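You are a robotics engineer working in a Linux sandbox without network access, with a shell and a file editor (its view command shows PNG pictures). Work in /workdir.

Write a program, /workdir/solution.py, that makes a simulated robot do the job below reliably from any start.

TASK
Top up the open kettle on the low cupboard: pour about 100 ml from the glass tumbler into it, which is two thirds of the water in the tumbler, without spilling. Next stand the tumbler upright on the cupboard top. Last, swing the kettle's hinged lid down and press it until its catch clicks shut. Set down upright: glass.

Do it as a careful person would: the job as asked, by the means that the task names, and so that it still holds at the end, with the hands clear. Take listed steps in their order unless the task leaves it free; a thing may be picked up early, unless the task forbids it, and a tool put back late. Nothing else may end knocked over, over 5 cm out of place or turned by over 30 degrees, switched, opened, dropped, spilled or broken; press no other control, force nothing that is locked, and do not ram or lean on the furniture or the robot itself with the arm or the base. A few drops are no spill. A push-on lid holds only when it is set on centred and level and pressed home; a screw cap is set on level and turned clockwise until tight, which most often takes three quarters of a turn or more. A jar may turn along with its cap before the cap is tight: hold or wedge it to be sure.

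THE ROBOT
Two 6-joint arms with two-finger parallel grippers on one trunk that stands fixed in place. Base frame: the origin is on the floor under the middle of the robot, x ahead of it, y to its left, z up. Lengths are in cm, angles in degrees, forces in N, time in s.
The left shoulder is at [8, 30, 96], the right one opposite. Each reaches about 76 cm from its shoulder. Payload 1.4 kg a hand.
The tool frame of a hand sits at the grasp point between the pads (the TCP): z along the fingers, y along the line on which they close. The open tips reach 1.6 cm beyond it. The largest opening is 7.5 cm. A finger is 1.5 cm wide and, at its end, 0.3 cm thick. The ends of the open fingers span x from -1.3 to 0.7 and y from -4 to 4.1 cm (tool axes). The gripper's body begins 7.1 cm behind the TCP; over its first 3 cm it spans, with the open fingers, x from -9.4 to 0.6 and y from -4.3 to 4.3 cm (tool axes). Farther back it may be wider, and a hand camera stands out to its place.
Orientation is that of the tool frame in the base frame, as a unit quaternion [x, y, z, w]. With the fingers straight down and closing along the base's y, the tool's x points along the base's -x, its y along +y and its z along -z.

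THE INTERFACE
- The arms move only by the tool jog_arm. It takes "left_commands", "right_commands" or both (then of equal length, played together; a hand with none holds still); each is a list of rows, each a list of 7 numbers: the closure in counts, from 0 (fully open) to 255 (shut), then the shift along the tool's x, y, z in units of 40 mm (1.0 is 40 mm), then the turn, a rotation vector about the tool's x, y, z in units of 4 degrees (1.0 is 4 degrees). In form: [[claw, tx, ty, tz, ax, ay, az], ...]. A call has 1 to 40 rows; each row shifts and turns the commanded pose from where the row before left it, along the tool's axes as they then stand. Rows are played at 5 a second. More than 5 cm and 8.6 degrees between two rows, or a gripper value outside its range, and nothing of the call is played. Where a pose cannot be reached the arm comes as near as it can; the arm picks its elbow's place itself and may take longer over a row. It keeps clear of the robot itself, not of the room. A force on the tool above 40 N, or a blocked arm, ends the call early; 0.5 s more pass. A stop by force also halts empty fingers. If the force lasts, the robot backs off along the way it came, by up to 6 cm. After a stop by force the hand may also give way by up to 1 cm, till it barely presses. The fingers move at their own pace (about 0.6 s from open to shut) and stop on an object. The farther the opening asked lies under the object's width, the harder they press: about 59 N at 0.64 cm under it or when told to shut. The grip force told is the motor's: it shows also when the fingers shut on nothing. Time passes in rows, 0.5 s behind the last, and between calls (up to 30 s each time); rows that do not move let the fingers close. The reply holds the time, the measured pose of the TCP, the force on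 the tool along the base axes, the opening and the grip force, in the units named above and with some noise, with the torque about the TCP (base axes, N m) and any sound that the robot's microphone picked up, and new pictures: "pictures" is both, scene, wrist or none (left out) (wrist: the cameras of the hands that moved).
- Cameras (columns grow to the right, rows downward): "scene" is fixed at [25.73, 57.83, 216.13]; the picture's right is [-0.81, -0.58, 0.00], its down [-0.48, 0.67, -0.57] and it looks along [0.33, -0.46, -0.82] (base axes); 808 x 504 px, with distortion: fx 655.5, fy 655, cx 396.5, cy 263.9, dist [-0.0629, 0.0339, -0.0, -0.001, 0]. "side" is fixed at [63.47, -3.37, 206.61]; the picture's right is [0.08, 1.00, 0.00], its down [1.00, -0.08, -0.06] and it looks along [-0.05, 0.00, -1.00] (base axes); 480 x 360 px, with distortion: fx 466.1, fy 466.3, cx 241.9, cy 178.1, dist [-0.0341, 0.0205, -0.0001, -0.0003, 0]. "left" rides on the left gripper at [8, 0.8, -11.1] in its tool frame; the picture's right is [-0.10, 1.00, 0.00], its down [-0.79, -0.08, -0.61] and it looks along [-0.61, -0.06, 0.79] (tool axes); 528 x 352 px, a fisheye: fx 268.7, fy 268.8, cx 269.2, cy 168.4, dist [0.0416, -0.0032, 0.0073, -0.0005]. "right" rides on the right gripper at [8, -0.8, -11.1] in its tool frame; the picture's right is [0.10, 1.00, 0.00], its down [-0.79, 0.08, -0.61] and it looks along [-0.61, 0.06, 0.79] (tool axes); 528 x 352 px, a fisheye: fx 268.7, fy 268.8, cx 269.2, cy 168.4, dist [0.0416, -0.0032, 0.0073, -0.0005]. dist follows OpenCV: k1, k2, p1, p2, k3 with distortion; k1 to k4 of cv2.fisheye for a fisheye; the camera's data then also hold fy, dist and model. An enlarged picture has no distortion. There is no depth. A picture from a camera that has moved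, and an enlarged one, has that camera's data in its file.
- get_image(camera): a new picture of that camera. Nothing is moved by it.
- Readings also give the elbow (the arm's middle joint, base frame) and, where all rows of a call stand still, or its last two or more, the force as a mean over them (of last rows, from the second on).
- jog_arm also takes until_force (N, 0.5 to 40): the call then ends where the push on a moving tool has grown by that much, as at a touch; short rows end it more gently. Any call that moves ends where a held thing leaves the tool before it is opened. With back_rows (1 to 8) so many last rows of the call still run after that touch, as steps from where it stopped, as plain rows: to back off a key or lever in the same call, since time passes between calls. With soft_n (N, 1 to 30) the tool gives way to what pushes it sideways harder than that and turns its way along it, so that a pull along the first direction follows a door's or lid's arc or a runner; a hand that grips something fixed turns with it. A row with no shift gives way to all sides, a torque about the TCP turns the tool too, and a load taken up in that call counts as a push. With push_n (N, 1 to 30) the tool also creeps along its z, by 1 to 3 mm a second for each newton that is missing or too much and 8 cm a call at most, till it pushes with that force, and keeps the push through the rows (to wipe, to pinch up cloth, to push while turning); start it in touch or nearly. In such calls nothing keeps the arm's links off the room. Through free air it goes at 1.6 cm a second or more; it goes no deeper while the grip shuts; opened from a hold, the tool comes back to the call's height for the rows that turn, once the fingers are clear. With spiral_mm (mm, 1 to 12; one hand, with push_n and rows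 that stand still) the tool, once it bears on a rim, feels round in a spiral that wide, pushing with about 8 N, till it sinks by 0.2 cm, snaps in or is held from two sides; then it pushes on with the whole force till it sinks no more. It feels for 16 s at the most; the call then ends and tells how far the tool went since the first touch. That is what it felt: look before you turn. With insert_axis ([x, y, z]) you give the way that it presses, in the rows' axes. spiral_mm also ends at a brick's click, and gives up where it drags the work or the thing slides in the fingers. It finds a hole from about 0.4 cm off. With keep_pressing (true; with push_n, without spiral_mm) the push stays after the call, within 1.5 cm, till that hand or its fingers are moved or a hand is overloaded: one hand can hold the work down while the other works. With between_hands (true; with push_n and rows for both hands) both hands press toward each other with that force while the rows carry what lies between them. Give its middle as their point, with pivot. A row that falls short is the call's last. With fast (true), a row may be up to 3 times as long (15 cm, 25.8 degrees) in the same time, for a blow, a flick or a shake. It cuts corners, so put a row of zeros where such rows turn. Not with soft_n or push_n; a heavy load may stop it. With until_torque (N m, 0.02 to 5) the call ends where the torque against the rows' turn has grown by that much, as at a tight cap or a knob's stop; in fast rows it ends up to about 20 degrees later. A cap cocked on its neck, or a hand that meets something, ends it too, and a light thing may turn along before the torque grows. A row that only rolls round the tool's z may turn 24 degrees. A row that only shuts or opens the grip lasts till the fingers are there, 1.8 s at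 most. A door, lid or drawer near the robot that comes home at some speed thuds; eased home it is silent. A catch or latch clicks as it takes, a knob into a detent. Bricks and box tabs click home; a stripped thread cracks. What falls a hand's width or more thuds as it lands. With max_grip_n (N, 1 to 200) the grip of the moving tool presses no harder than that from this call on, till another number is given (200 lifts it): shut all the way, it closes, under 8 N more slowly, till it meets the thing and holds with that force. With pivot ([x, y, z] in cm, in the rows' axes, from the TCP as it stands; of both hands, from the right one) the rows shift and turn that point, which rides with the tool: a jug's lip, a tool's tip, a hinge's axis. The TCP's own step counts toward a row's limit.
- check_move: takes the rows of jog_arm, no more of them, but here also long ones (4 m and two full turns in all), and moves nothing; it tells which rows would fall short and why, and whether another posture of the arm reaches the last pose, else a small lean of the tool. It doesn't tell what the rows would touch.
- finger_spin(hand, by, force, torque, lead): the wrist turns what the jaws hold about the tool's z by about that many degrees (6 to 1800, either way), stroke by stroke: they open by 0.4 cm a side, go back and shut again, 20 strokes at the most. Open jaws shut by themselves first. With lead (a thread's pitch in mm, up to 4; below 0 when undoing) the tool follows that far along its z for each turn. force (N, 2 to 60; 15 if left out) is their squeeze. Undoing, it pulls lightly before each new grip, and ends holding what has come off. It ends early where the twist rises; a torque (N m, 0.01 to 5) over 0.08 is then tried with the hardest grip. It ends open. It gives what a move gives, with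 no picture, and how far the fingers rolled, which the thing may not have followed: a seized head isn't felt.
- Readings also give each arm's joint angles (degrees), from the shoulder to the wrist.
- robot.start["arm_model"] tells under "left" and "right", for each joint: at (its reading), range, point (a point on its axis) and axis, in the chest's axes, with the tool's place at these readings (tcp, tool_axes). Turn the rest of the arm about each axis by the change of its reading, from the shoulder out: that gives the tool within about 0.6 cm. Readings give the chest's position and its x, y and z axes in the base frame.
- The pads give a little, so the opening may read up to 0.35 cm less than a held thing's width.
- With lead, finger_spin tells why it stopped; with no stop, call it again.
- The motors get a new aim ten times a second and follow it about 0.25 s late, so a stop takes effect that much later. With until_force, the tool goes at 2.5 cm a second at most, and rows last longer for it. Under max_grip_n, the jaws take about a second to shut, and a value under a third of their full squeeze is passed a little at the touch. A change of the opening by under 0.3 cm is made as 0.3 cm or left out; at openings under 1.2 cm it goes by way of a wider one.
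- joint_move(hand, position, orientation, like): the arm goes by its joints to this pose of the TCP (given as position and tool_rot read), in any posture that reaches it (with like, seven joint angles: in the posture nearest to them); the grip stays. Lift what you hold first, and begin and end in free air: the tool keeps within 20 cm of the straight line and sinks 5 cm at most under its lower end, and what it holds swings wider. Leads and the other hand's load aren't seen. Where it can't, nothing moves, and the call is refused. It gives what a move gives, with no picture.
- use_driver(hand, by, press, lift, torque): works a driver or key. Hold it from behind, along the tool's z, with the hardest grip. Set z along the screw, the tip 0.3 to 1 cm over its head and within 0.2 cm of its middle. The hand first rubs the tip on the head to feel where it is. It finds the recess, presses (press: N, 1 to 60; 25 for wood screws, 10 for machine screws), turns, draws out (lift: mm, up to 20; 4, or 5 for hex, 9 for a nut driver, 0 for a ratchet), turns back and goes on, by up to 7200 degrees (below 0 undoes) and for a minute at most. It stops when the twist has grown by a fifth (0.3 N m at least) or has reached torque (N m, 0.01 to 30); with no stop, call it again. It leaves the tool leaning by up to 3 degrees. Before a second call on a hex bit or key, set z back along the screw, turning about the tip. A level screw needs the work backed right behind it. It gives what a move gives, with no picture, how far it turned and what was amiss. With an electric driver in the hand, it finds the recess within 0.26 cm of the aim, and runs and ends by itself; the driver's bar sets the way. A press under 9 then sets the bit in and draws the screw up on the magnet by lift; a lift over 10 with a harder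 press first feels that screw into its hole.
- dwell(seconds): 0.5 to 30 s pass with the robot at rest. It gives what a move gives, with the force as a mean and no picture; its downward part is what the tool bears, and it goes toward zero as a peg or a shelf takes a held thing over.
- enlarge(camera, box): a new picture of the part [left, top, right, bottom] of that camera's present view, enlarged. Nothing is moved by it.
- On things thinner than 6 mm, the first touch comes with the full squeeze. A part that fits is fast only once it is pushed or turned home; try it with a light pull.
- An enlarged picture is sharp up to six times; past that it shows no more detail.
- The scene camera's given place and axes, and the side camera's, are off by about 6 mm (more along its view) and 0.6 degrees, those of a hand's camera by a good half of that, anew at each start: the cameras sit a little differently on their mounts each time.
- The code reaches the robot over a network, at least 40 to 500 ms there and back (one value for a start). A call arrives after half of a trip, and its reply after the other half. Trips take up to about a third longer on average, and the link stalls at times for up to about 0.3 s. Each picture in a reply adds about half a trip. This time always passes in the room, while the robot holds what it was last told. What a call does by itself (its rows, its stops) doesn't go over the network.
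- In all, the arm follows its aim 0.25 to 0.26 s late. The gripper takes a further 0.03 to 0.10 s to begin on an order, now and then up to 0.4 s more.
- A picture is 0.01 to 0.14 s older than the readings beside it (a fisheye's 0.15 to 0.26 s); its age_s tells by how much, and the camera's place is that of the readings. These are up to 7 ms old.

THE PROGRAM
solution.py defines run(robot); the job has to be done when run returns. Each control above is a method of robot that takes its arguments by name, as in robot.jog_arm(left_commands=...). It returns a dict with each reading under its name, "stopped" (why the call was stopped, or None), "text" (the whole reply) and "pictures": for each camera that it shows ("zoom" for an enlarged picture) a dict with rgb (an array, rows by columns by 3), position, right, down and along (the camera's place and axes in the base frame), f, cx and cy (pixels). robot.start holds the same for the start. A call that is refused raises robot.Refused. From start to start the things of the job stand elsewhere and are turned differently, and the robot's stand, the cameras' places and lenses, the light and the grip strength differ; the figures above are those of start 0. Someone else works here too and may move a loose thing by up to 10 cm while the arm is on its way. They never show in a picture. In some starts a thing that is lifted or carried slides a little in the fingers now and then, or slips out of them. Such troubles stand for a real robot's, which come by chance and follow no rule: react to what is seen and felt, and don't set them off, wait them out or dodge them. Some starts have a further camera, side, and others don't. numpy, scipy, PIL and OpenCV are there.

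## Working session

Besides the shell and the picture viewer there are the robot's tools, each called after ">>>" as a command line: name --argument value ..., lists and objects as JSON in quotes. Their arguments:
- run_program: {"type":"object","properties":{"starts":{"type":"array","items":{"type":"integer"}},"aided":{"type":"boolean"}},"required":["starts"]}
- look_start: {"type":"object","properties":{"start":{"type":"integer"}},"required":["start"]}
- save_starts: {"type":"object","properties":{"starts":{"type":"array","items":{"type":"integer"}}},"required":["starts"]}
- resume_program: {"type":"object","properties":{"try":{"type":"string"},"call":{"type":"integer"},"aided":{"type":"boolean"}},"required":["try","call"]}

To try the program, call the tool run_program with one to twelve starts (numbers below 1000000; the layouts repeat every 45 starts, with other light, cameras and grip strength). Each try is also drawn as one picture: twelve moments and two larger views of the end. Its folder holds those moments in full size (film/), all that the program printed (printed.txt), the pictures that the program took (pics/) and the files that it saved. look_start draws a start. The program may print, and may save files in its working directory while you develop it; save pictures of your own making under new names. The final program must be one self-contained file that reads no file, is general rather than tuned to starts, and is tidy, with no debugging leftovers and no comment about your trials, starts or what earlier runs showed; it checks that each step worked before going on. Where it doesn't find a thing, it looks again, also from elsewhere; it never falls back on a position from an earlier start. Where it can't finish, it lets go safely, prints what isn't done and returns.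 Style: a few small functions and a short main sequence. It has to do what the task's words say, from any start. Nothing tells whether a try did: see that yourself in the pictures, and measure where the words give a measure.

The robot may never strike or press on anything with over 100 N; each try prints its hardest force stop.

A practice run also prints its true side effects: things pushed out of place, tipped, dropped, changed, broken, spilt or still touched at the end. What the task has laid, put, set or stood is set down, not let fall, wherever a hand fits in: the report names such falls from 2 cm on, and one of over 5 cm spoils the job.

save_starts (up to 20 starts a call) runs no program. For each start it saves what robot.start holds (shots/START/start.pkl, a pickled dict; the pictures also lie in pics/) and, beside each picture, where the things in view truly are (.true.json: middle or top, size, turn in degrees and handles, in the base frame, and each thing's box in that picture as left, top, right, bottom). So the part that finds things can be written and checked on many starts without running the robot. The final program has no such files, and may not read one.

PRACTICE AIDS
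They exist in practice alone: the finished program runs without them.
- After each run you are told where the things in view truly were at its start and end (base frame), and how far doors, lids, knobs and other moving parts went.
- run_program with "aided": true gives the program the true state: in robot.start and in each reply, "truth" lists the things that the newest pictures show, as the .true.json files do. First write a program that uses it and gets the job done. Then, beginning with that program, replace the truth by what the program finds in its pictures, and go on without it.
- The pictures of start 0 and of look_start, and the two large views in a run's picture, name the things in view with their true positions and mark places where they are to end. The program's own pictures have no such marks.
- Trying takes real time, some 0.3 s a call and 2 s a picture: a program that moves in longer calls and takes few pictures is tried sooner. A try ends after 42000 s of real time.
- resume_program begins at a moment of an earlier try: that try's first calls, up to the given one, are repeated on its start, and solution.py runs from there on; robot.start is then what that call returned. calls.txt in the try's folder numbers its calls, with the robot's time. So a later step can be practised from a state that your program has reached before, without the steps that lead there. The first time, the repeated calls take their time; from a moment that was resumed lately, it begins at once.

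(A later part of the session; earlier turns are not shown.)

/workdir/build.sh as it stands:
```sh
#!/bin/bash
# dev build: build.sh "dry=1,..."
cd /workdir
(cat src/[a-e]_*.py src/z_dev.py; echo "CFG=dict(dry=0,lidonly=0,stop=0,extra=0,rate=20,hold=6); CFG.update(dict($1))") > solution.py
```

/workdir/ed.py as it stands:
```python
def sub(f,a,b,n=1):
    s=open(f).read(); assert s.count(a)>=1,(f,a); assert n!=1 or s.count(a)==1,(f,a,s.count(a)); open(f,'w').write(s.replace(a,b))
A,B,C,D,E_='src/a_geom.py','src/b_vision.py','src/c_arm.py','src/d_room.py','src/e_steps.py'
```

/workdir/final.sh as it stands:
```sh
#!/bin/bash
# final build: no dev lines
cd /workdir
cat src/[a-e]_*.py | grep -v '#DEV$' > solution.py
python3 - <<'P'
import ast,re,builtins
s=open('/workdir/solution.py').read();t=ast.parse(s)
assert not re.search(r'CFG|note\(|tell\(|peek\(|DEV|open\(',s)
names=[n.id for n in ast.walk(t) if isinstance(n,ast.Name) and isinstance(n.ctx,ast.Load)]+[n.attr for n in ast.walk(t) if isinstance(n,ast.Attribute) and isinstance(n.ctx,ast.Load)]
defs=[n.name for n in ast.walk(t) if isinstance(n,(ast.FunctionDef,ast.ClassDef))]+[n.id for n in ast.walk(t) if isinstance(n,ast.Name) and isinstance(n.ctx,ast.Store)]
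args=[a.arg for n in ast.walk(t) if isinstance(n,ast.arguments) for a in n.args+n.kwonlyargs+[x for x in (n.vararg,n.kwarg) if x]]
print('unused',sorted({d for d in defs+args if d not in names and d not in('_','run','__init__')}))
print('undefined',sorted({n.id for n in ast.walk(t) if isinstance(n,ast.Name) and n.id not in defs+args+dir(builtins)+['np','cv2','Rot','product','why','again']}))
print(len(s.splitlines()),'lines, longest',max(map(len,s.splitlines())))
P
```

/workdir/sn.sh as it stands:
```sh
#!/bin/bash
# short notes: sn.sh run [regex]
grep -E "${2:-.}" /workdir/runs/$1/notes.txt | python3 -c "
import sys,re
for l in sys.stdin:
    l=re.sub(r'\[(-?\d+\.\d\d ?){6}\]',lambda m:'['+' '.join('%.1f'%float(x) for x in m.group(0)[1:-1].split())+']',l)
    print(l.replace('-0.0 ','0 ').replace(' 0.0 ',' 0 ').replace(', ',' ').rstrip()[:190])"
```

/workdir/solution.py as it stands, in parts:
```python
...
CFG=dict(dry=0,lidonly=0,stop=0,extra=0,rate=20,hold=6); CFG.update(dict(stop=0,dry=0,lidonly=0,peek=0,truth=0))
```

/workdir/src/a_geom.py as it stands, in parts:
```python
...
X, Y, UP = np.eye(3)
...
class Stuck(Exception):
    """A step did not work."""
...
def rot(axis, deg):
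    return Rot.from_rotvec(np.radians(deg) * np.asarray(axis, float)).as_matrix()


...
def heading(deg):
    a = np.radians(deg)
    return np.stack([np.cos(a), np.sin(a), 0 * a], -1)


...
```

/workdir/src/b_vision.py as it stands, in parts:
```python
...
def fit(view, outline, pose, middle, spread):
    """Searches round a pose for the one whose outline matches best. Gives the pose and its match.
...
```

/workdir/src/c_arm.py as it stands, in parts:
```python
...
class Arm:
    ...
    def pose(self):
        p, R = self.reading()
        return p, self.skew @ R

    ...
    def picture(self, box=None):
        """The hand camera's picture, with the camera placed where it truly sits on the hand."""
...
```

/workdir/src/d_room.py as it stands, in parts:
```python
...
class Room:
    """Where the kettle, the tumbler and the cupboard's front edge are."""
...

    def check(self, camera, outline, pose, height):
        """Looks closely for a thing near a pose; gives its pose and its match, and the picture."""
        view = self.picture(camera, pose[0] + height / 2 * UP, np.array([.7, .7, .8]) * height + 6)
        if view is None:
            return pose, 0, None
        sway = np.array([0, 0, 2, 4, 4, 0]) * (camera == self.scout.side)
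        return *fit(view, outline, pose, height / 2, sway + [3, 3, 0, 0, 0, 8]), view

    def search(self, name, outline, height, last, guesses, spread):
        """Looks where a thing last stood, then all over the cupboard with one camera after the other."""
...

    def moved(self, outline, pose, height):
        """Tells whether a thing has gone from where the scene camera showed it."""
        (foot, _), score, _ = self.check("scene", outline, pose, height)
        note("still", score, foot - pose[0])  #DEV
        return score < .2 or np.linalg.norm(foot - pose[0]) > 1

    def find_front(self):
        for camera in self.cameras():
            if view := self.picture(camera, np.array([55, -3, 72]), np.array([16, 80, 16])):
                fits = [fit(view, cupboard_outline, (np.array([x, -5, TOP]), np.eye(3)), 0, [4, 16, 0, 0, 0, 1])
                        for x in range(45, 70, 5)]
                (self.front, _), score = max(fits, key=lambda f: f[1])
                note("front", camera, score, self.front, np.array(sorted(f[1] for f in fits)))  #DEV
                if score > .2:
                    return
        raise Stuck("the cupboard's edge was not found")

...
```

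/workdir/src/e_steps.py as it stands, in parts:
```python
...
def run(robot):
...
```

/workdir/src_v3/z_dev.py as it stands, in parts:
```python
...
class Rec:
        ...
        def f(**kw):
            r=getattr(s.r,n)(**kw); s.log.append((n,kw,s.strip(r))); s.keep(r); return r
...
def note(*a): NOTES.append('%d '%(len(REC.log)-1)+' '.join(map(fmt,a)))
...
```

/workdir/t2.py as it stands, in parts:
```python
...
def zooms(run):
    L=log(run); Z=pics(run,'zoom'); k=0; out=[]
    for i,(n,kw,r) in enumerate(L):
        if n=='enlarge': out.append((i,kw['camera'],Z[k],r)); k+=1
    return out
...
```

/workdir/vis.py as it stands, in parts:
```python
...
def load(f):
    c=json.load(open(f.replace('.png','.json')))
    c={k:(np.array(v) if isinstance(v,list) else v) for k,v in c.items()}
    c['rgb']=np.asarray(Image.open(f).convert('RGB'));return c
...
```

```bash
cd /workdir && for s in 68 52 65 71 76 70; do echo "== $s"; grep -E " level " runs/026_start$s/notes.txt | awk '{printf "%s/%s ",$3,$4}'; echo; ./sn.sh 026_start$s "AGAIN|end lee|still|appr|held|press" | awk '{ if($2=="still") printf "s%s ",$3; else if($2=="held") printf "h%s ",$3; else if($2=="appr") printf "a%s ",$5; else if ($2 ~ /press/) printf "%s ",$2; else printf "[%s] ",$0}'; echo; done
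```

```text
== 68
6.54/6.54 6.54/6.54 6.60/6.57 6.57/6.57 3.66/6.57 6.51/6.57 6.48/6.54 6.54/6.54 6.57/6.54 6.54/6.54 6.51/6.54 3.15/3.12 3.15/3.12 3.24/3.12 
s0.70 a4.01 s0.71 a4.01 a4.01 h0.53 s0.71 a2.60 s0.70 a2.60 a2.60 h0.54 h0.50 h0.50 h0.50 s0.46 [75 end lee [2.08] 6.90] h0.54 h0.53 press10 press14 press18 
== 52
6.90/6.24 6.54/6.36 6.45/6.42 6.48/6.42 6.54/6.45 6.84/6.45 6.48/6.45 6.54/6.48 6.48/6.48 7.08/6.48 6.96/6.48 2.55/2.43 2.97/2.61 3.42/2.88 
s0.65 a4.01 s0.65 a4.01 a4.01 h0.67 s0.66 a2.54 s0.64 a2.54 a2.54 h0.59 h0.55 h0.49 h0.45 s0.47 [69 end lee [2.14] 2.64] h0.53 h0.49 press10 
== 65
6.54/6.51 6.51/6.51 6.51/6.51 6.54/6.51 4.05/6.51 6.51/6.48 6.42/6.48 6.51/6.48 6.51/6.51 6.57/6.51 6.54/6.51 5.67/5.64 2.73/2.67 3.12/3.09 
s0.60 a2.34 s0.60 a2.34 a2.34 h0.54 s0.34 a2.60 s0.31 a2.47 a2.53 h0.56 h0.51 h0.51 h0.46 s0.21 [71 end lee [2.15] 2.81] h0.47 h0.50 press10 
== 71
6.51/6.51 6.51/6.51 6.51/6.51 2.04/6.51 3.39/6.51 6.33/6.51 6.48/6.51 6.57/6.51 6.57/6.51 6.69/6.51 6.66/6.54 3.21/3.18 2.91/2.91 3.12/3.06 
s0.69 a4.01 s0.62 a4.01 a4.01 h0.59 s0.68 a2.57 s0.69 a2.59 a2.60 h0.37 h0.32 h0.32 h0.33 s0.66 [71 end lee [1.82] 3.11] h0.32 h0.34 press10 
== 76
6.51/6.51 6.54/6.54 6.51/6.54 6.54/6.51 3.87/6.51 6.60/6.51 6.48/6.51 6.57/6.54 6.60/6.54 6.66/6.54 6.60/6.57 3.30/3.33 1.53/3.33 3.21/3.27 
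s0.60 a2.34 s0.63 a2.34 a2.34 h0.53 s0.54 a2.60 s0.48 a2.60 a2.60 h0.48 h0.46 h0.45 h0.47 s0.27 [65 end lee [1.70] 2.20] h0.50 h0.47 press10 press14 
== 70
6.48/6.42 6.51/6.48 6.48/6.48 6.48/6.48 3.48/6.48 6.45/6.45 6.42/6.45 6.48/6.45 6.48/6.48 6.84/6.48 6.42/6.48 3.57/2.64 3.30/3.24 
s0.70 a2.34 s0.76 a2.34 a2.34 h0.53 s0.58 a2.60 s0.59 a2.60 a2.60 h0.42 h0.43 h0.38 h0.38 s0.31 [67 end lee [1.87] 3.66] h0.40 h0.41 press10 
```

View /workdir/runs/026_start70/film.png

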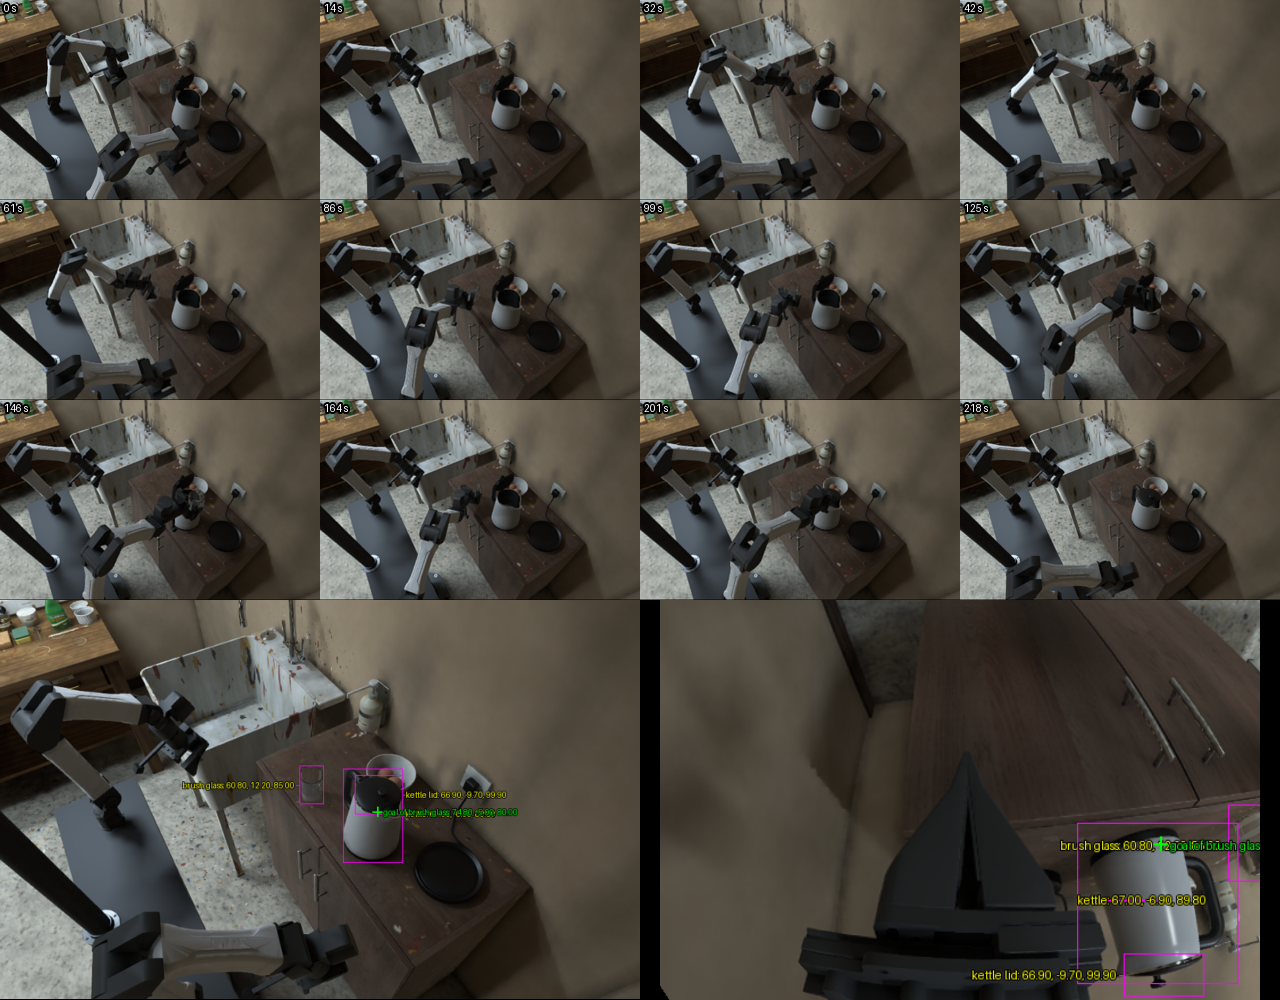

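```bash
cd /workdir && cat t2.py t5.py vt.py | head -80; for r in runs/02[456]_*; do echo -n "$(basename $r) "; awk '{ if($2=="rdy") k=1; else if($2=="look"&&k) {printf "%s ",$4;k=0} else if($2=="still") printf "s%s(%s %s) ",$3,$4,$5}' $r/notes.txt; echo; done
```

```text
from vt import *
from multiprocessing import Pool
def zooms(run):
    L=log(run); Z=pics(run,'zoom'); k=0; out=[]
    for i,(n,kw,r) in enumerate(L):
        if n=='enlarge': out.append((i,kw['camera'],Z[k],r)); k+=1
    return out
def one(a):
    run,i,cam,f,r=a
    v=load(f); L=log(run)
    j=max(k for k in range(i) if L[k][0]=='jog_arm'); rr=L[j][2]
    if rr[cam+'_grip_width']<7.2: return None
    p=np.array(rr[cam+'_position']);R=Rot.from_quat(rr[cam+'_tool_rot']).as_matrix()
    k=max(k for k in range(i+1) if any(t['name']=='brush glass' for t in L[k][2].get('truth') or []))
    g=np.array([t for t in L[k][2]['truth'] if t['name']=='brush glass'][0]['centre'])-5*UP
    o=lambda e: glass_outline(e,6.4)
    (g2,R2),s=fit(v,o,(g,np.eye(3)),5,[4.5,4.5,3,6,6,0])
    h=heading(azimuth(R[:,2]));l=np.cross(UP,h)
    fs=[fit(v,o,(g2+d,R2),5,[1.8,1.8,1.5,3,3,0])[1] for d in (6*l,-6*l,6*h,-5*h,4*l+4*h,-4*l+4*h)]
    return f'{run[-7:]} {i} {cam} d{np.linalg.norm(g2+5.5*UP-p):.0f} true {s:.2f} false {np.round(fs,2)}'
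if __name__=='__main__':
    A=[(run,*z) for run in ('015_start0','015_start6','015_start14') for z in zooms(run) if z[1] in('left','right')][:24]
    print('\n'.join(x for x in Pool(2).map(one,A) if x))
from t2 import *
exec(open('/workdir/src/c_arm.py').read()); exec(open('/workdir/src/d_room.py').read())
import sys
def heldviews(run,h):
    L=log(run);out=[];mount=None
    for i,cam,f,r in zooms(run):
        if cam!=h: continue
        j=max(k for k in range(i) if L[k][0]=='jog_arm'); rr=L[j][2]; v=load(f)
        p=np.array(rr[h+'_position']);R=Rot.from_quat(rr[h+'_tool_rot']).as_matrix()
        if mount is None: mount=(fit(v,finger_outline,(p,R),0,[1.3,1.3,1.3,0,0,0])[0][0]-p)@R
        if rr[h+'_grip_width']<7.2:
            out.append((i,{**v,'position':(v['position']-R@mount-p)@R,**{k:np.array(v[k])@R for k in('right','down','along')}}))
    return out
def one(run):
    V=heldviews(run,'right');held=hold(3.5,0,.2);o=[]
    for k,(i,v) in enumerate(V):
        g,s=fit(v,glass_outline,held,3,[1.2,1.2,1.5,4,10,0])
        g2,s2=fit(v,glass_outline,held,3,[.1,.1,.1,.3,.3,0])
        lines=glass_outline((v['position']-held[0])@held[1])@held[1].T+held[0]
        s0=match(v,cv2.GaussianBlur(edge_map(v),(0,0),1.5),lines[None])[0]
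        o.append(f"{i}: wide {s:.2f} ({turn_between(held[1],g[1])[1]:.1f}) tight {s2:.2f} ({turn_between(held[1],g2[1])[1]:.1f}) same {s0:.2f}")
        if k==0: held=g
    return run+'\n  '+'\n  '.join(o)
if __name__=='__main__': print('\n'.join(Pool(2).map(one,sys.argv[1:])))
from vis import *
from plan0 import truth
import time
for f in ('a_geom','b_vision'): exec(open(f'/workdir/src/{f}.py').read())
def draw(view,lines,pose=None,col=(0,255,0),im=None,k=1):
    if im is None: im=cv2.resize((255*(view['rgb']/255.)**.7).astype(np.uint8),None,fx=k,fy=k,interpolation=cv2.INTER_CUBIC)
    if callable(lines): lines=lines((view['position']-pose[0])@pose[1])
    if pose is not None: lines=lines@pose[1].T+pose[0]
    for a,b in (project(view,lines)+.5+.5j)*k-.5-.5j:
        a,b=a+.25*(b-a),a+.75*(b-a)
        cv2.line(im,(int(a.real*16),int(a.imag*16)),(int(b.real*16),int(b.imag*16)),col,1,cv2.LINE_AA,4)
    return im
def crop(view,im,P,m,k=1):
    c=project(view,np.array(P,float))*k;s=abs(project(view,np.array(P,float)+view['right'])-c/k)*k*m
    return cv2.getRectSubPix(im,(int(2*s),int(2*s)),(c.real,c.imag))
def log(run): return pickle.load(open(f'/workdir/runs/{run}/log.pkl','rb'))
024_start14 s0.60([-0.10 -0.06) s0.59([-0.11 -0.02) s0.72([0.00 0.00) s0.72([0.01 0.01) 0.42 0.40 
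024_start2 s0.61([0.00 0.01) s0.63([0.01 -0.02) s0.63([-0.01 0.03) s0.60([-0.01 0.02) 0.45 0.41 
024_start24 s0.55([-0.12 0.08) s0.68([-0.04 0.03) s0.73([-0.01 0.00) s0.71([0.02 -0.03) 0.38 0.32 
025_start16 s0.64([0.01 -0.01) s0.67([0.04 -0.02) s0.67([-0.00 0.00) s0.66([-0.00 -0.01) 0.42 0.37 s0.52([0.02 0.03) 
025_start19 s0.75([-0.03 0.01) s0.56([0.02 0.00) s0.74([0.00 -0.02) s0.74([0.00 -0.01) 0.37 0.29 s0.69([0.02 -0.06) 
025_start23 s0.71([-0.01 -0.01) s0.72([-0.13 -0.01) s0.78([-0.03 0.02) s0.77([-0.02 0.01) 0.37 0.35 s0.44([0.01 -0.25) 
025_start3 s0.73([-0.00 -0.00) s0.73([-0.00 0.00) 0.32 0.29 s0.51([0.03 -0.11) 
025_start4 s0.46([0.06 -0.01) s0.42([0.07 -0.02) 0.43 0.38 s0.31([0.06 -0.01) 
025_start8 s0.62([-0.02 0.01) s0.63([-0.02 0.00) s0.66([0.02 0.00) s0.66([0.01 -0.01) 0.34 0.36 s0.59([0.03 -0.00) 
026_start52 s0.65([0.02 0.01) s0.65([-0.01 -0.00) s0.66([0.02 0.01) s0.64([0.02 0.02) 0.50 0.49 s0.47([-0.03 0.01) 
026_start65 s0.60([0.01 0.02) s0.60([0.01 -0.01) s0.34([-0.01 -0.01) s0.31([0.01 0.02) 0.41 0.33 s0.21([0.05 0.02) 
026_start68 s0.70([0.01 0.01) s0.71([0.04 -0.03) s0.71([-0.00 -0.01) s0.70([-0.01 0.00) 0.43 0.39 s0.46([-0.02 -0.00) 
026_start70 s0.70([-0.00 -0.00) s0.76([-0.01 0.01) s0.58([-0.03 -0.00) s0.59([-0.05 0.01) 0.43 0.35 s0.31([0.19 -0.05) 
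026_start71 s0.69([0.05 -0.01) s0.62([-0.03 0.04) s0.68([-0.08 -0.05) s0.69([-0.05 -0.09) 0.42 0.35 s0.66([-0.01 -0.01) 
026_start76 s0.60([0.01 -0.00) s0.63([0.02 -0.00) s0.54([0.01 -0.00) s0.48([-0.02 -0.01) 0.42 0.37 s0.27([0.21 -0.15) 
```

```bash
cd /workdir && cat > t9.py <<'P'
from t5 import *
import re,glob,os
def one(run):
    Z={z[0]:z for z in zooms(run)};N=[l.split() for l in open(f'runs/{run}/notes.txt')];out=[];rng=np.random.default_rng(1)
    K=G=None;rdy=False;ng=0
    for n in N:
        i=int(n[0]);txt=' '.join(n)
        if n[1]=='search':
            P=np.array([float(x) for x in re.search(r'\[(.*)\]',txt).group(1).split()]);v=load(Z[i][2])
            if n[2]=='kettle': K=max((fit(v,kettle_outline,(P,rot(UP,y)),15,[4,4,0,0,0,12]) for y in range(0,360,20)),key=lambda f:f[1])[0] if K is None else K
            else: G=fit(v,glass_outline,(P,np.eye(3)),5,[4,4,0,0,0,0])[0]
        if n[1]=='rdy': rdy=True
        if n[1]=='still' and (rdy or float(n[2])<.55):
            v=load(Z[i][2]);o,pose,h=(kettle_outline,K,15) if rdy else (glass_outline,G,5)
            r=[]
            for d in (0,2,4,7,10):
                a=(pose[0]+d*heading(rng.uniform(0,360)),pose[1])
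                here=fit(v,o,a,h,[.5,.5,0,0,0,2])[1]; w,s=fit(v,o,a,h,[11,11,0,0,0,20*rdy])
                r.append('%.2f>%.2f(%.0f)'%(here,s,np.linalg.norm(w[0]-pose[0])))
            out.append(('K ' if rdy else 'G ')+run[-7:]+' '+'  '.join(r))
    return '\n'.join(out)
if __name__=='__main__': print('\n'.join(Pool(2).map(one,sys.argv[1:])))
P
time python3 t9.py 026_start65 026_start76 026_start70 025_start4 025_start23 026_start52
```

```text
G start65 0.32>0.32(0)  0.06>0.32(0)  0.07>0.33(0)  0.12>0.33(0)  0.04>0.33(0)
G start65 0.30>0.30(0)  0.04>0.30(0)  0.07>0.30(0)  0.10>0.30(0)  0.04>0.30(0)
K start65 0.20>0.24(0)  0.15>0.21(0)  0.04>0.21(0)  0.07>0.22(0)  0.03>0.22(0)
G start76 0.54>0.54(0)  0.03>0.54(0)  0.11>0.54(0)  0.07>0.54(0)  0.06>0.54(0)
G start76 0.48>0.48(0)  0.07>0.48(0)  0.09>0.48(0)  0.05>0.48(0)  -0.00>0.48(0)
K start76 0.27>0.27(0)  0.15>0.27(0)  0.08>0.27(0)  0.08>0.27(0)  0.04>0.26(0)
K start70 0.31>0.31(0)  0.13>0.31(0)  0.08>0.31(0)  0.12>0.31(0)  0.08>0.31(0)
G _start4 0.46>0.46(0)  0.08>0.46(0)  0.13>0.46(0)  0.12>0.46(0)  0.15>0.46(0)
G _start4 0.41>0.41(0)  0.03>0.41(0)  0.04>0.41(0)  0.05>0.41(0)  0.07>0.41(0)
K _start4 0.31>0.31(0)  0.20>0.31(0)  0.08>0.31(0)  0.05>0.31(0)  0.07>0.31(0)
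K start23 0.44>0.44(0)  0.14>0.44(0)  0.09>0.44(0)  0.07>0.44(0)  0.09>0.44(0)
K start52 0.47>0.47(0)  0.12>0.47(0)  0.06>0.47(0)  0.10>0.47(0)  0.12>0.47(0)
real	0m39.327s
user	1m9.755s
sys	0m2.269s
```

```bash
cd /workdir && cat > /tmp/e.py <<'P'
import sys; sys.path.insert(0,'/workdir')
from ed import *
s=open(D).read()
a=s.index('    def moved(self'); b=s.index('    def find_front')
s=s[:a]+'''    def moved(self, outline, pose, height):
        """Tells whether the scene camera shows a thing more clearly somewhere else, as a hand may hide part of it."""
        if (view := self.close_up("scene", pose, height)) is None:
            return False
        (_, here), ((foot, _), around) = (fit(view, outline, pose, height / 2, [far, far, 0, 0, 0, 2 * far]) for far in (.7, 11))
        note("still", here, around, foot - pose[0])  #DEV
        return around > here + .05 and np.linalg.norm(foot - pose[0]) > 1

'''+s[b:]
open(D,'w').write(s)
sub(D,'''    def check(self, camera, outline, pose, height):
        """Looks closely for a thing near a pose; gives its pose and its match, and the picture."""
        view = self.picture(camera, pose[0] + height / 2 * UP, np.array([.7, .7, .8]) * height + 6)
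        if view is None:
''','''    def close_up(self, camera, pose, height):
        return self.picture(camera, pose[0] + height / 2 * UP, np.array([.7, .7, .8]) * height + 6)

    def check(self, camera, outline, pose, height):
        """Looks closely for a thing near a pose; gives its pose and its match, and the picture."""
        if (view := self.close_up(camera, pose, height)) is None:
''')
P
python3 /tmp/e.py && ./final.sh
```

```text
unused []
undefined []
848 lines, longest 144
```

```bash
cd /workdir && cat >> src/z_dev.py <<'P'
# own-estimate corruption, to exercise the recovery branches
COUNT={}
def nth(k): COUNT[k]=COUNT.get(k,0)+1; return COUNT[k]
_take,_fk,_ch=take,Room.find_kettle,check_hold
def take(arm,room,low):
    d=CFG.get('fg'); n=nth('take')
    if d and n<=len(d) and d[n-1]: room.glass=room.glass+np.r_[d[n-1],0]; note('FAKE glass',d[n-1])
    return _take(arm,room,low)
def fk(room):
    _fk(room); import inspect
    who=inspect.stack()[1].function; d=CFG.get('fk')
    if d and who in('line_up','shut_lid') and nth(who)==1: room.kettle=room.kettle[0]+np.r_[d,0],room.kettle[1]; note('FAKE kettle',d)
Room.find_kettle=fk
def check_hold(arm,room):
    _ch(arm,room)
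    if nth('ch')==CFG.get('fs'): raise Stuck('FAKE slide')
P
python3 - <<'P'
import pickle
for s in (0,1,5,9,10):
    print(s, round(pickle.load(open(f'/workdir/shots/{s}/start.pkl','rb'))['pictures']['scene']['f'],1))
P
```

```text
0 655.5
1 538.3
5 655.5
9 528.2
10 537.7
```

```bash
cd /workdir && ./build.sh "stop=0,dry=0,lidonly=0,peek=0,truth=0,fg={655.5:[(4,-5),None,(0,4)],528.2:[(-3,9)],None:None},fk={538.3:(0,6),537.7:(4,-4),None:None},fs={528.2:3,None:None}" && python3 -c "import solution"
```

```text
(no output)
```

>>> run_program --starts '[0,1,9,10]' --aided true

```text
start 0: the program ran to its end; ended at 282 s after 117 calls; force stops 0; side effects: none; picture: runs/027_start0/film.png
truly, at the start (base frame, cm): brush glass middle [65.9, 5.9, 85.0], turned 34.0 degrees; kettle middle [67.0, -11.9, 89.8], turned 90.0 degrees; low cupboard top top [74.8, -10.0, 80.0], turned -90.0 degrees; kettle lid middle [66.9, -9.7, 105.6], turned to 81.9 degrees (shut 0.0, open 82.0); kettle base middle [78.0, -35.2, 81.1], turned -90.0 degrees; kettle switch middle [76.7, -9.5, 82.2], turned to -0.0 degrees (shut 0.0, open 14.0)
truly, at the end (base frame, cm): brush glass middle [61.4, 11.3, 85.0], turned 55.0 degrees; kettle middle [67.0, -11.9, 89.8], turned 90.0 degrees; low cupboard top top [74.8, -10.0, 80.0], turned -90.0 degrees; kettle lid middle [66.9, -14.7, 99.9], turned to -0.0 degrees (shut 0.0, open 82.0)
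truly, parts that move: kettle lid turns from 0 (shut) to 82 (open) degrees: 81.9 at the start, -0 to 81.9 on the way, -0 at the end; kettle switch turns from 0 (shut) to 14 (open) degrees: -0 at the start, -0 to -0 on the way, 0 at the end; soap pump slides from 0 (shut) to 13 (open) mm: -0 at the start, -0 to -0 on the way, -0 at the end; left low cupboard door turns from 0 (shut) to 108 (open) degrees: 0 at the start, 0 to 0 on the way, 0 at the end
Drawing back, as the tumbler is no longer in front of the hand
Drawing back, as the tumbler is no longer in front of the hand
Poured about 102 ml of 158 ml; the tumbler stands.
The lid has clicked shut.

start 1: the program ran to its end; ended at 160 s after 76 calls; force stops 0; side effects: brush glass is still touched; picture: runs/027_start1/film.png
truly, at the start (base frame, cm): brush glass middle [64.8, 12.8, 85.0], turned -137.0 degrees; kettle middle [62.7, -9.0, 89.8], turned 83.0 degrees; low cupboard top top [74.8, -10.0, 80.0], turned -90.0 degrees; kettle lid middle [62.9, -6.8, 105.6], turned to 81.9 degrees (shut 0.0, open 82.0); kettle base middle [78.0, -35.2, 81.1], turned -90.0 degrees; kettle switch middle [72.6, -7.8, 82.2], turned to -0.0 degrees (shut 0.0, open 14.0)
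truly, at the end (base frame, cm): brush glass middle [59.5, 10.3, 85.8], turned -146.0 degrees; kettle middle [62.7, -9.0, 89.8], turned 83.0 degrees; low cupboard top top [74.8, -10.0, 80.0], turned -90.0 degrees; kettle lid middle [62.9, -6.8, 105.6], turned to 81.9 degrees (shut 0.0, open 82.0); kettle switch middle [72.6, -7.8, 82.2], turned to -0.0 degrees (shut 0.0, open 14.0); egg middle [84.0, 0.4, 82.8], turned -165.0 degrees; egg bowl middle [83.5, -2.0, 83.4], turned 0.0 degrees; egg middle [83.8, -3.8, 82.8], turned -126.0 degrees; soap pump middle [88.8, 19.0, 102.5], slid to -0.0 (shut 0.0, open 1.3)
truly, parts that move: kettle lid turns from 0 (shut) to 82 (open) degrees: 81.9 at the start, 81.9 to 81.9 on the way, 81.9 at the end; kettle switch turns from 0 (shut) to 14 (open) degrees: -0 at the start, -0 to -0 on the way, -0 at the end; soap pump slides from 0 (shut) to 13 (open) mm: -0 at the start, -0 to -0 on the way, -0 at the end; left low cupboard door turns from 0 (shut) to 108 (open) degrees: 0 at the start, 0 to 0 on the way, 0 at the end
Drawing back, as the left arm fell short (stopped in row 12 (left hand): the held thing left the tool)
Drawing back, as the left arm fell short (stopped in row 14 (left hand): the arm was blocked)
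Drawing back, as the left arm fell short (stopped in row 14 (left hand): the arm was blocked)
Drawing back, as the left arm fell short (stopped in row 13 (left hand): the arm was blocked)
Not done: pouring, standing the tumbler down and shutting the lid, as the left arm fell short (stopped in row 14 (left hand): the arm was blocked).

start 9: the program ran to its end; ended at 306 s after 147 calls; force stops 0; side effects: none; picture: runs/027_start9/film.png
truly, at the start (base frame, cm): brush glass middle [62.8, 16.6, 85.0], turned -30.0 degrees; kettle middle [59.3, -4.2, 89.8], turned 75.0 degrees; low cupboard top top [69.8, -5.0, 80.0], turned -90.0 degrees; kettle lid middle [59.9, -2.1, 105.6], turned to 81.9 degrees (shut 0.0, open 82.0); kettle base middle [73.0, -30.2, 81.1], turned -90.0 degrees; kettle switch middle [69.3, -4.4, 82.2], turned to -0.0 degrees (shut 0.0, open 14.0)
truly, at the end (base frame, cm): brush glass middle [54.5, 13.3, 85.0], turned -35.0 degrees; kettle middle [59.3, -4.2, 89.8], turned 74.0 degrees; low cupboard top top [69.8, -5.0, 80.0], turned -90.0 degrees; kettle lid middle [58.5, -6.9, 99.9], turned to -0.0 degrees (shut 0.0, open 82.0); kettle base middle [73.0, -30.2, 81.1], turned -90.0 degrees
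truly, parts that move: kettle lid turns from 0 (shut) to 82 (open) degrees: 81.9 at the start, -0 to 81.9 on the way, -0 at the end; kettle switch turns from 0 (shut) to 14 (open) degrees: -0 at the start, -0 to -0 on the way, 0 at the end; soap pump slides from 0 (shut) to 13 (open) mm: -0 at the start, -0 to -0 on the way, -0 at the end; left low cupboard door turns from 0 (shut) to 108 (open) degrees: 0 at the start, 0 to 0 on the way, 0 at the end
Drawing back, as the tumbler is no longer in front of the hand
Drawing back, as FAKE slide
Poured about 100 ml of 156 ml; the tumbler stands.
The lid has clicked shut.

start 10: the program ran to its end; ended at 343 s after 163 calls; force stops 0; side effects: none; picture: runs/027_start10/film.png
truly, at the start (base frame, cm): brush glass middle [65.7, 20.1, 85.0], turned 172.0 degrees; kettle middle [62.0, -1.9, 89.8], turned 90.0 degrees; kettle lid middle [61.9, 0.3, 105.6], turned to 81.9 degrees (shut 0.0, open 82.0); kettle base middle [73.0, -25.2, 81.1], turned -90.0 degrees; kettle switch middle [71.7, 0.5, 82.2], turned to -0.0 degrees (shut 0.0, open 14.0); egg middle [79.0, 10.4, 82.8], turned -165.0 degrees; egg bowl middle [78.5, 8.0, 83.4], turned 0.0 degrees
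truly, at the end (base frame, cm): brush glass middle [54.9, 16.0, 85.0], turned 156.0 degrees; kettle middle [62.0, -1.9, 89.8], turned 90.0 degrees; kettle lid middle [61.9, -4.7, 99.9], turned to -0.0 degrees (shut 0.0, open 82.0); kettle base middle [73.0, -25.2, 81.1], turned -90.0 degrees
truly, parts that move: kettle lid turns from 0 (shut) to 82 (open) degrees: 81.9 at the start, -0 to 81.9 on the way, -0 at the end; kettle switch turns from 0 (shut) to 14 (open) degrees: -0 at the start, -0 to -0 on the way, 0 at the end; soap pump slides from 0 (shut) to 13 (open) mm: -0 at the start, -0 to -0 on the way, -0 at the end; left low cupboard door turns from 0 (shut) to 108 (open) degrees: 0 at the start, 0 to 0 on the way, 0 at the end
Drawing back, as the kettle has been moved
Drawing back, as the right arm fell short (stopped in row 14 (right hand): the held thing left the tool)
Poured about 109 ml of 156 ml; the tumbler stands.
The lid has clicked shut.
```

```bash
cd /workdir; ./sn.sh 027_start1 | sed -n '8,60p' | cut -c1-170; cat show.py
```

```text
15 still 0.65 0.66 [-0.00 -0.01 0.00]
15 level 6.51 6.51
15 appr -16.79 30 2.63
18 look left 0.44 [-0.29 0.09 0.23] [-1.07 0.60]
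19 still 0.67 0.68 [-0.00 -0.01 0.00]
19 level 6.48 6.48
19 appr -16.79 30 2.63
22 look left 0.43 [-0.17 0.01 -0.12] [1.03 -0.37]
22 level 6.51 6.48
22 appr -16.79 30 2.63
24 at l t 37.60 miss [0.1 0.1 0 0.1 0.5 0.2] trim [0.2 -0.3 0.1 -0.3 -0.7 -0.2] p [64.32 12.22 86.71] true [64.8 12.8 85.0] 0
27 AGAIN the left arm fell short (stopped in row 12 (left hand): the held thing left the tool)
28 open l t 49.00 miss [0.0 0 0 0 0.0 0.0] trim [0.0 0 0.0 0 0.0 0.0] p [62.98 9.94 96.94] true [64.9 11.7 85.0] 0
32 search kettle scene 0.68 [61.74 -13.00 80.00]
33 search tumbler scene 0.64 [64.51 11.23 80.00]
33 level 6.48 6.48
33 room [64.51 11.23 80.00] 6.48 155.56
33 rating -1.76 2.45
37 look left 0.55 [0.46 -0.10 1.21] [-0.44 0.13]
38 still 0.63 0.64 [0.00 0.00 0.00]
38 level 6.54 6.51
38 appr -17.74 30 2.54
42 look left 0.44 [-0.25 0.24 0.26] [-0.60 -0.23]
43 still 0.65 0.67 [0.01 0.01 0.00]
43 level 5.58 6.51
43 appr -17.74 30 2.54
45 look left 0.43 [-0.09 0.03 -0.03] [0.13 -0.28]
45 level 6.54 6.51
45 appr -17.74 30 2.54
48 at l t 79.60 miss [0.0 0 -0.1 0 -0.1 0.2] trim [0.3 -0.1 0.1 0 -0.2 -0.1] p [64.58 11.41 86.86] true [64.9 11.7 85.0] 0
51 held 0.30 2.68 [-0.44 -0.23 -1.01] [0.66 3.02 -1.15]
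51 level 4.47 6.51
57 AGAIN the left arm fell short (stopped in row 14 (left hand): the arm was blocked)
59 held 0.30 0.00 [-0.17 -0.21 -0.15] [0.84 1.12 -1.59]
59 level 1.44 6.48
64 AGAIN the left arm fell short (stopped in row 14 (left hand): the arm was blocked)
66 held 0.34 0.00 [-0.16 -0.06 -0.24] [0.48 1.67 -0.78]
66 level 7.26 6.48
70 AGAIN the left arm fell short (stopped in row 13 (left hand): the arm was blocked)
72 held 0.24 0.00 [0.04 -0.00 0.05] [0.05 0.06 -0.11]
from vt import *
import sys
for f in ('c_arm',): exec(open(f'/workdir/src/{f}.py').read())
run,h,a,b=sys.argv[1],sys.argv[2],int(sys.argv[3]),int(sys.argv[4])
L=log(run)
for i in range(a,b+1):
    n,kw,r=L[i]
    if n!='jog_arm' or h+'_commands' not in kw: continue
    p=np.array(r[h+'_position']);R=Rot.from_quat(r[h+'_tool_rot']).as_matrix()
    print(i,len(kw[h+'_commands']),'t',r['time'],p,'az %.0f pit %.0f'%(azimuth(R[:,2]),-np.degrees(np.arcsin(R[2,2]))),'sp %.1f'%linkage(np.array([6,30 if h=='left' else -30,96]),p,R)[2],np.delete(r[h+'_joint angles'],2).round().astype(int),'Fz',r[h+'_contact_force'][2],'w',r[h+'_grip_width'],r[h+'_gripper_force'],r.get('heard',''),(r['stopped'] or '')[:60],*[l[58:130] for l in r['text'].split('\n') if 'out of reach' in l])
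```

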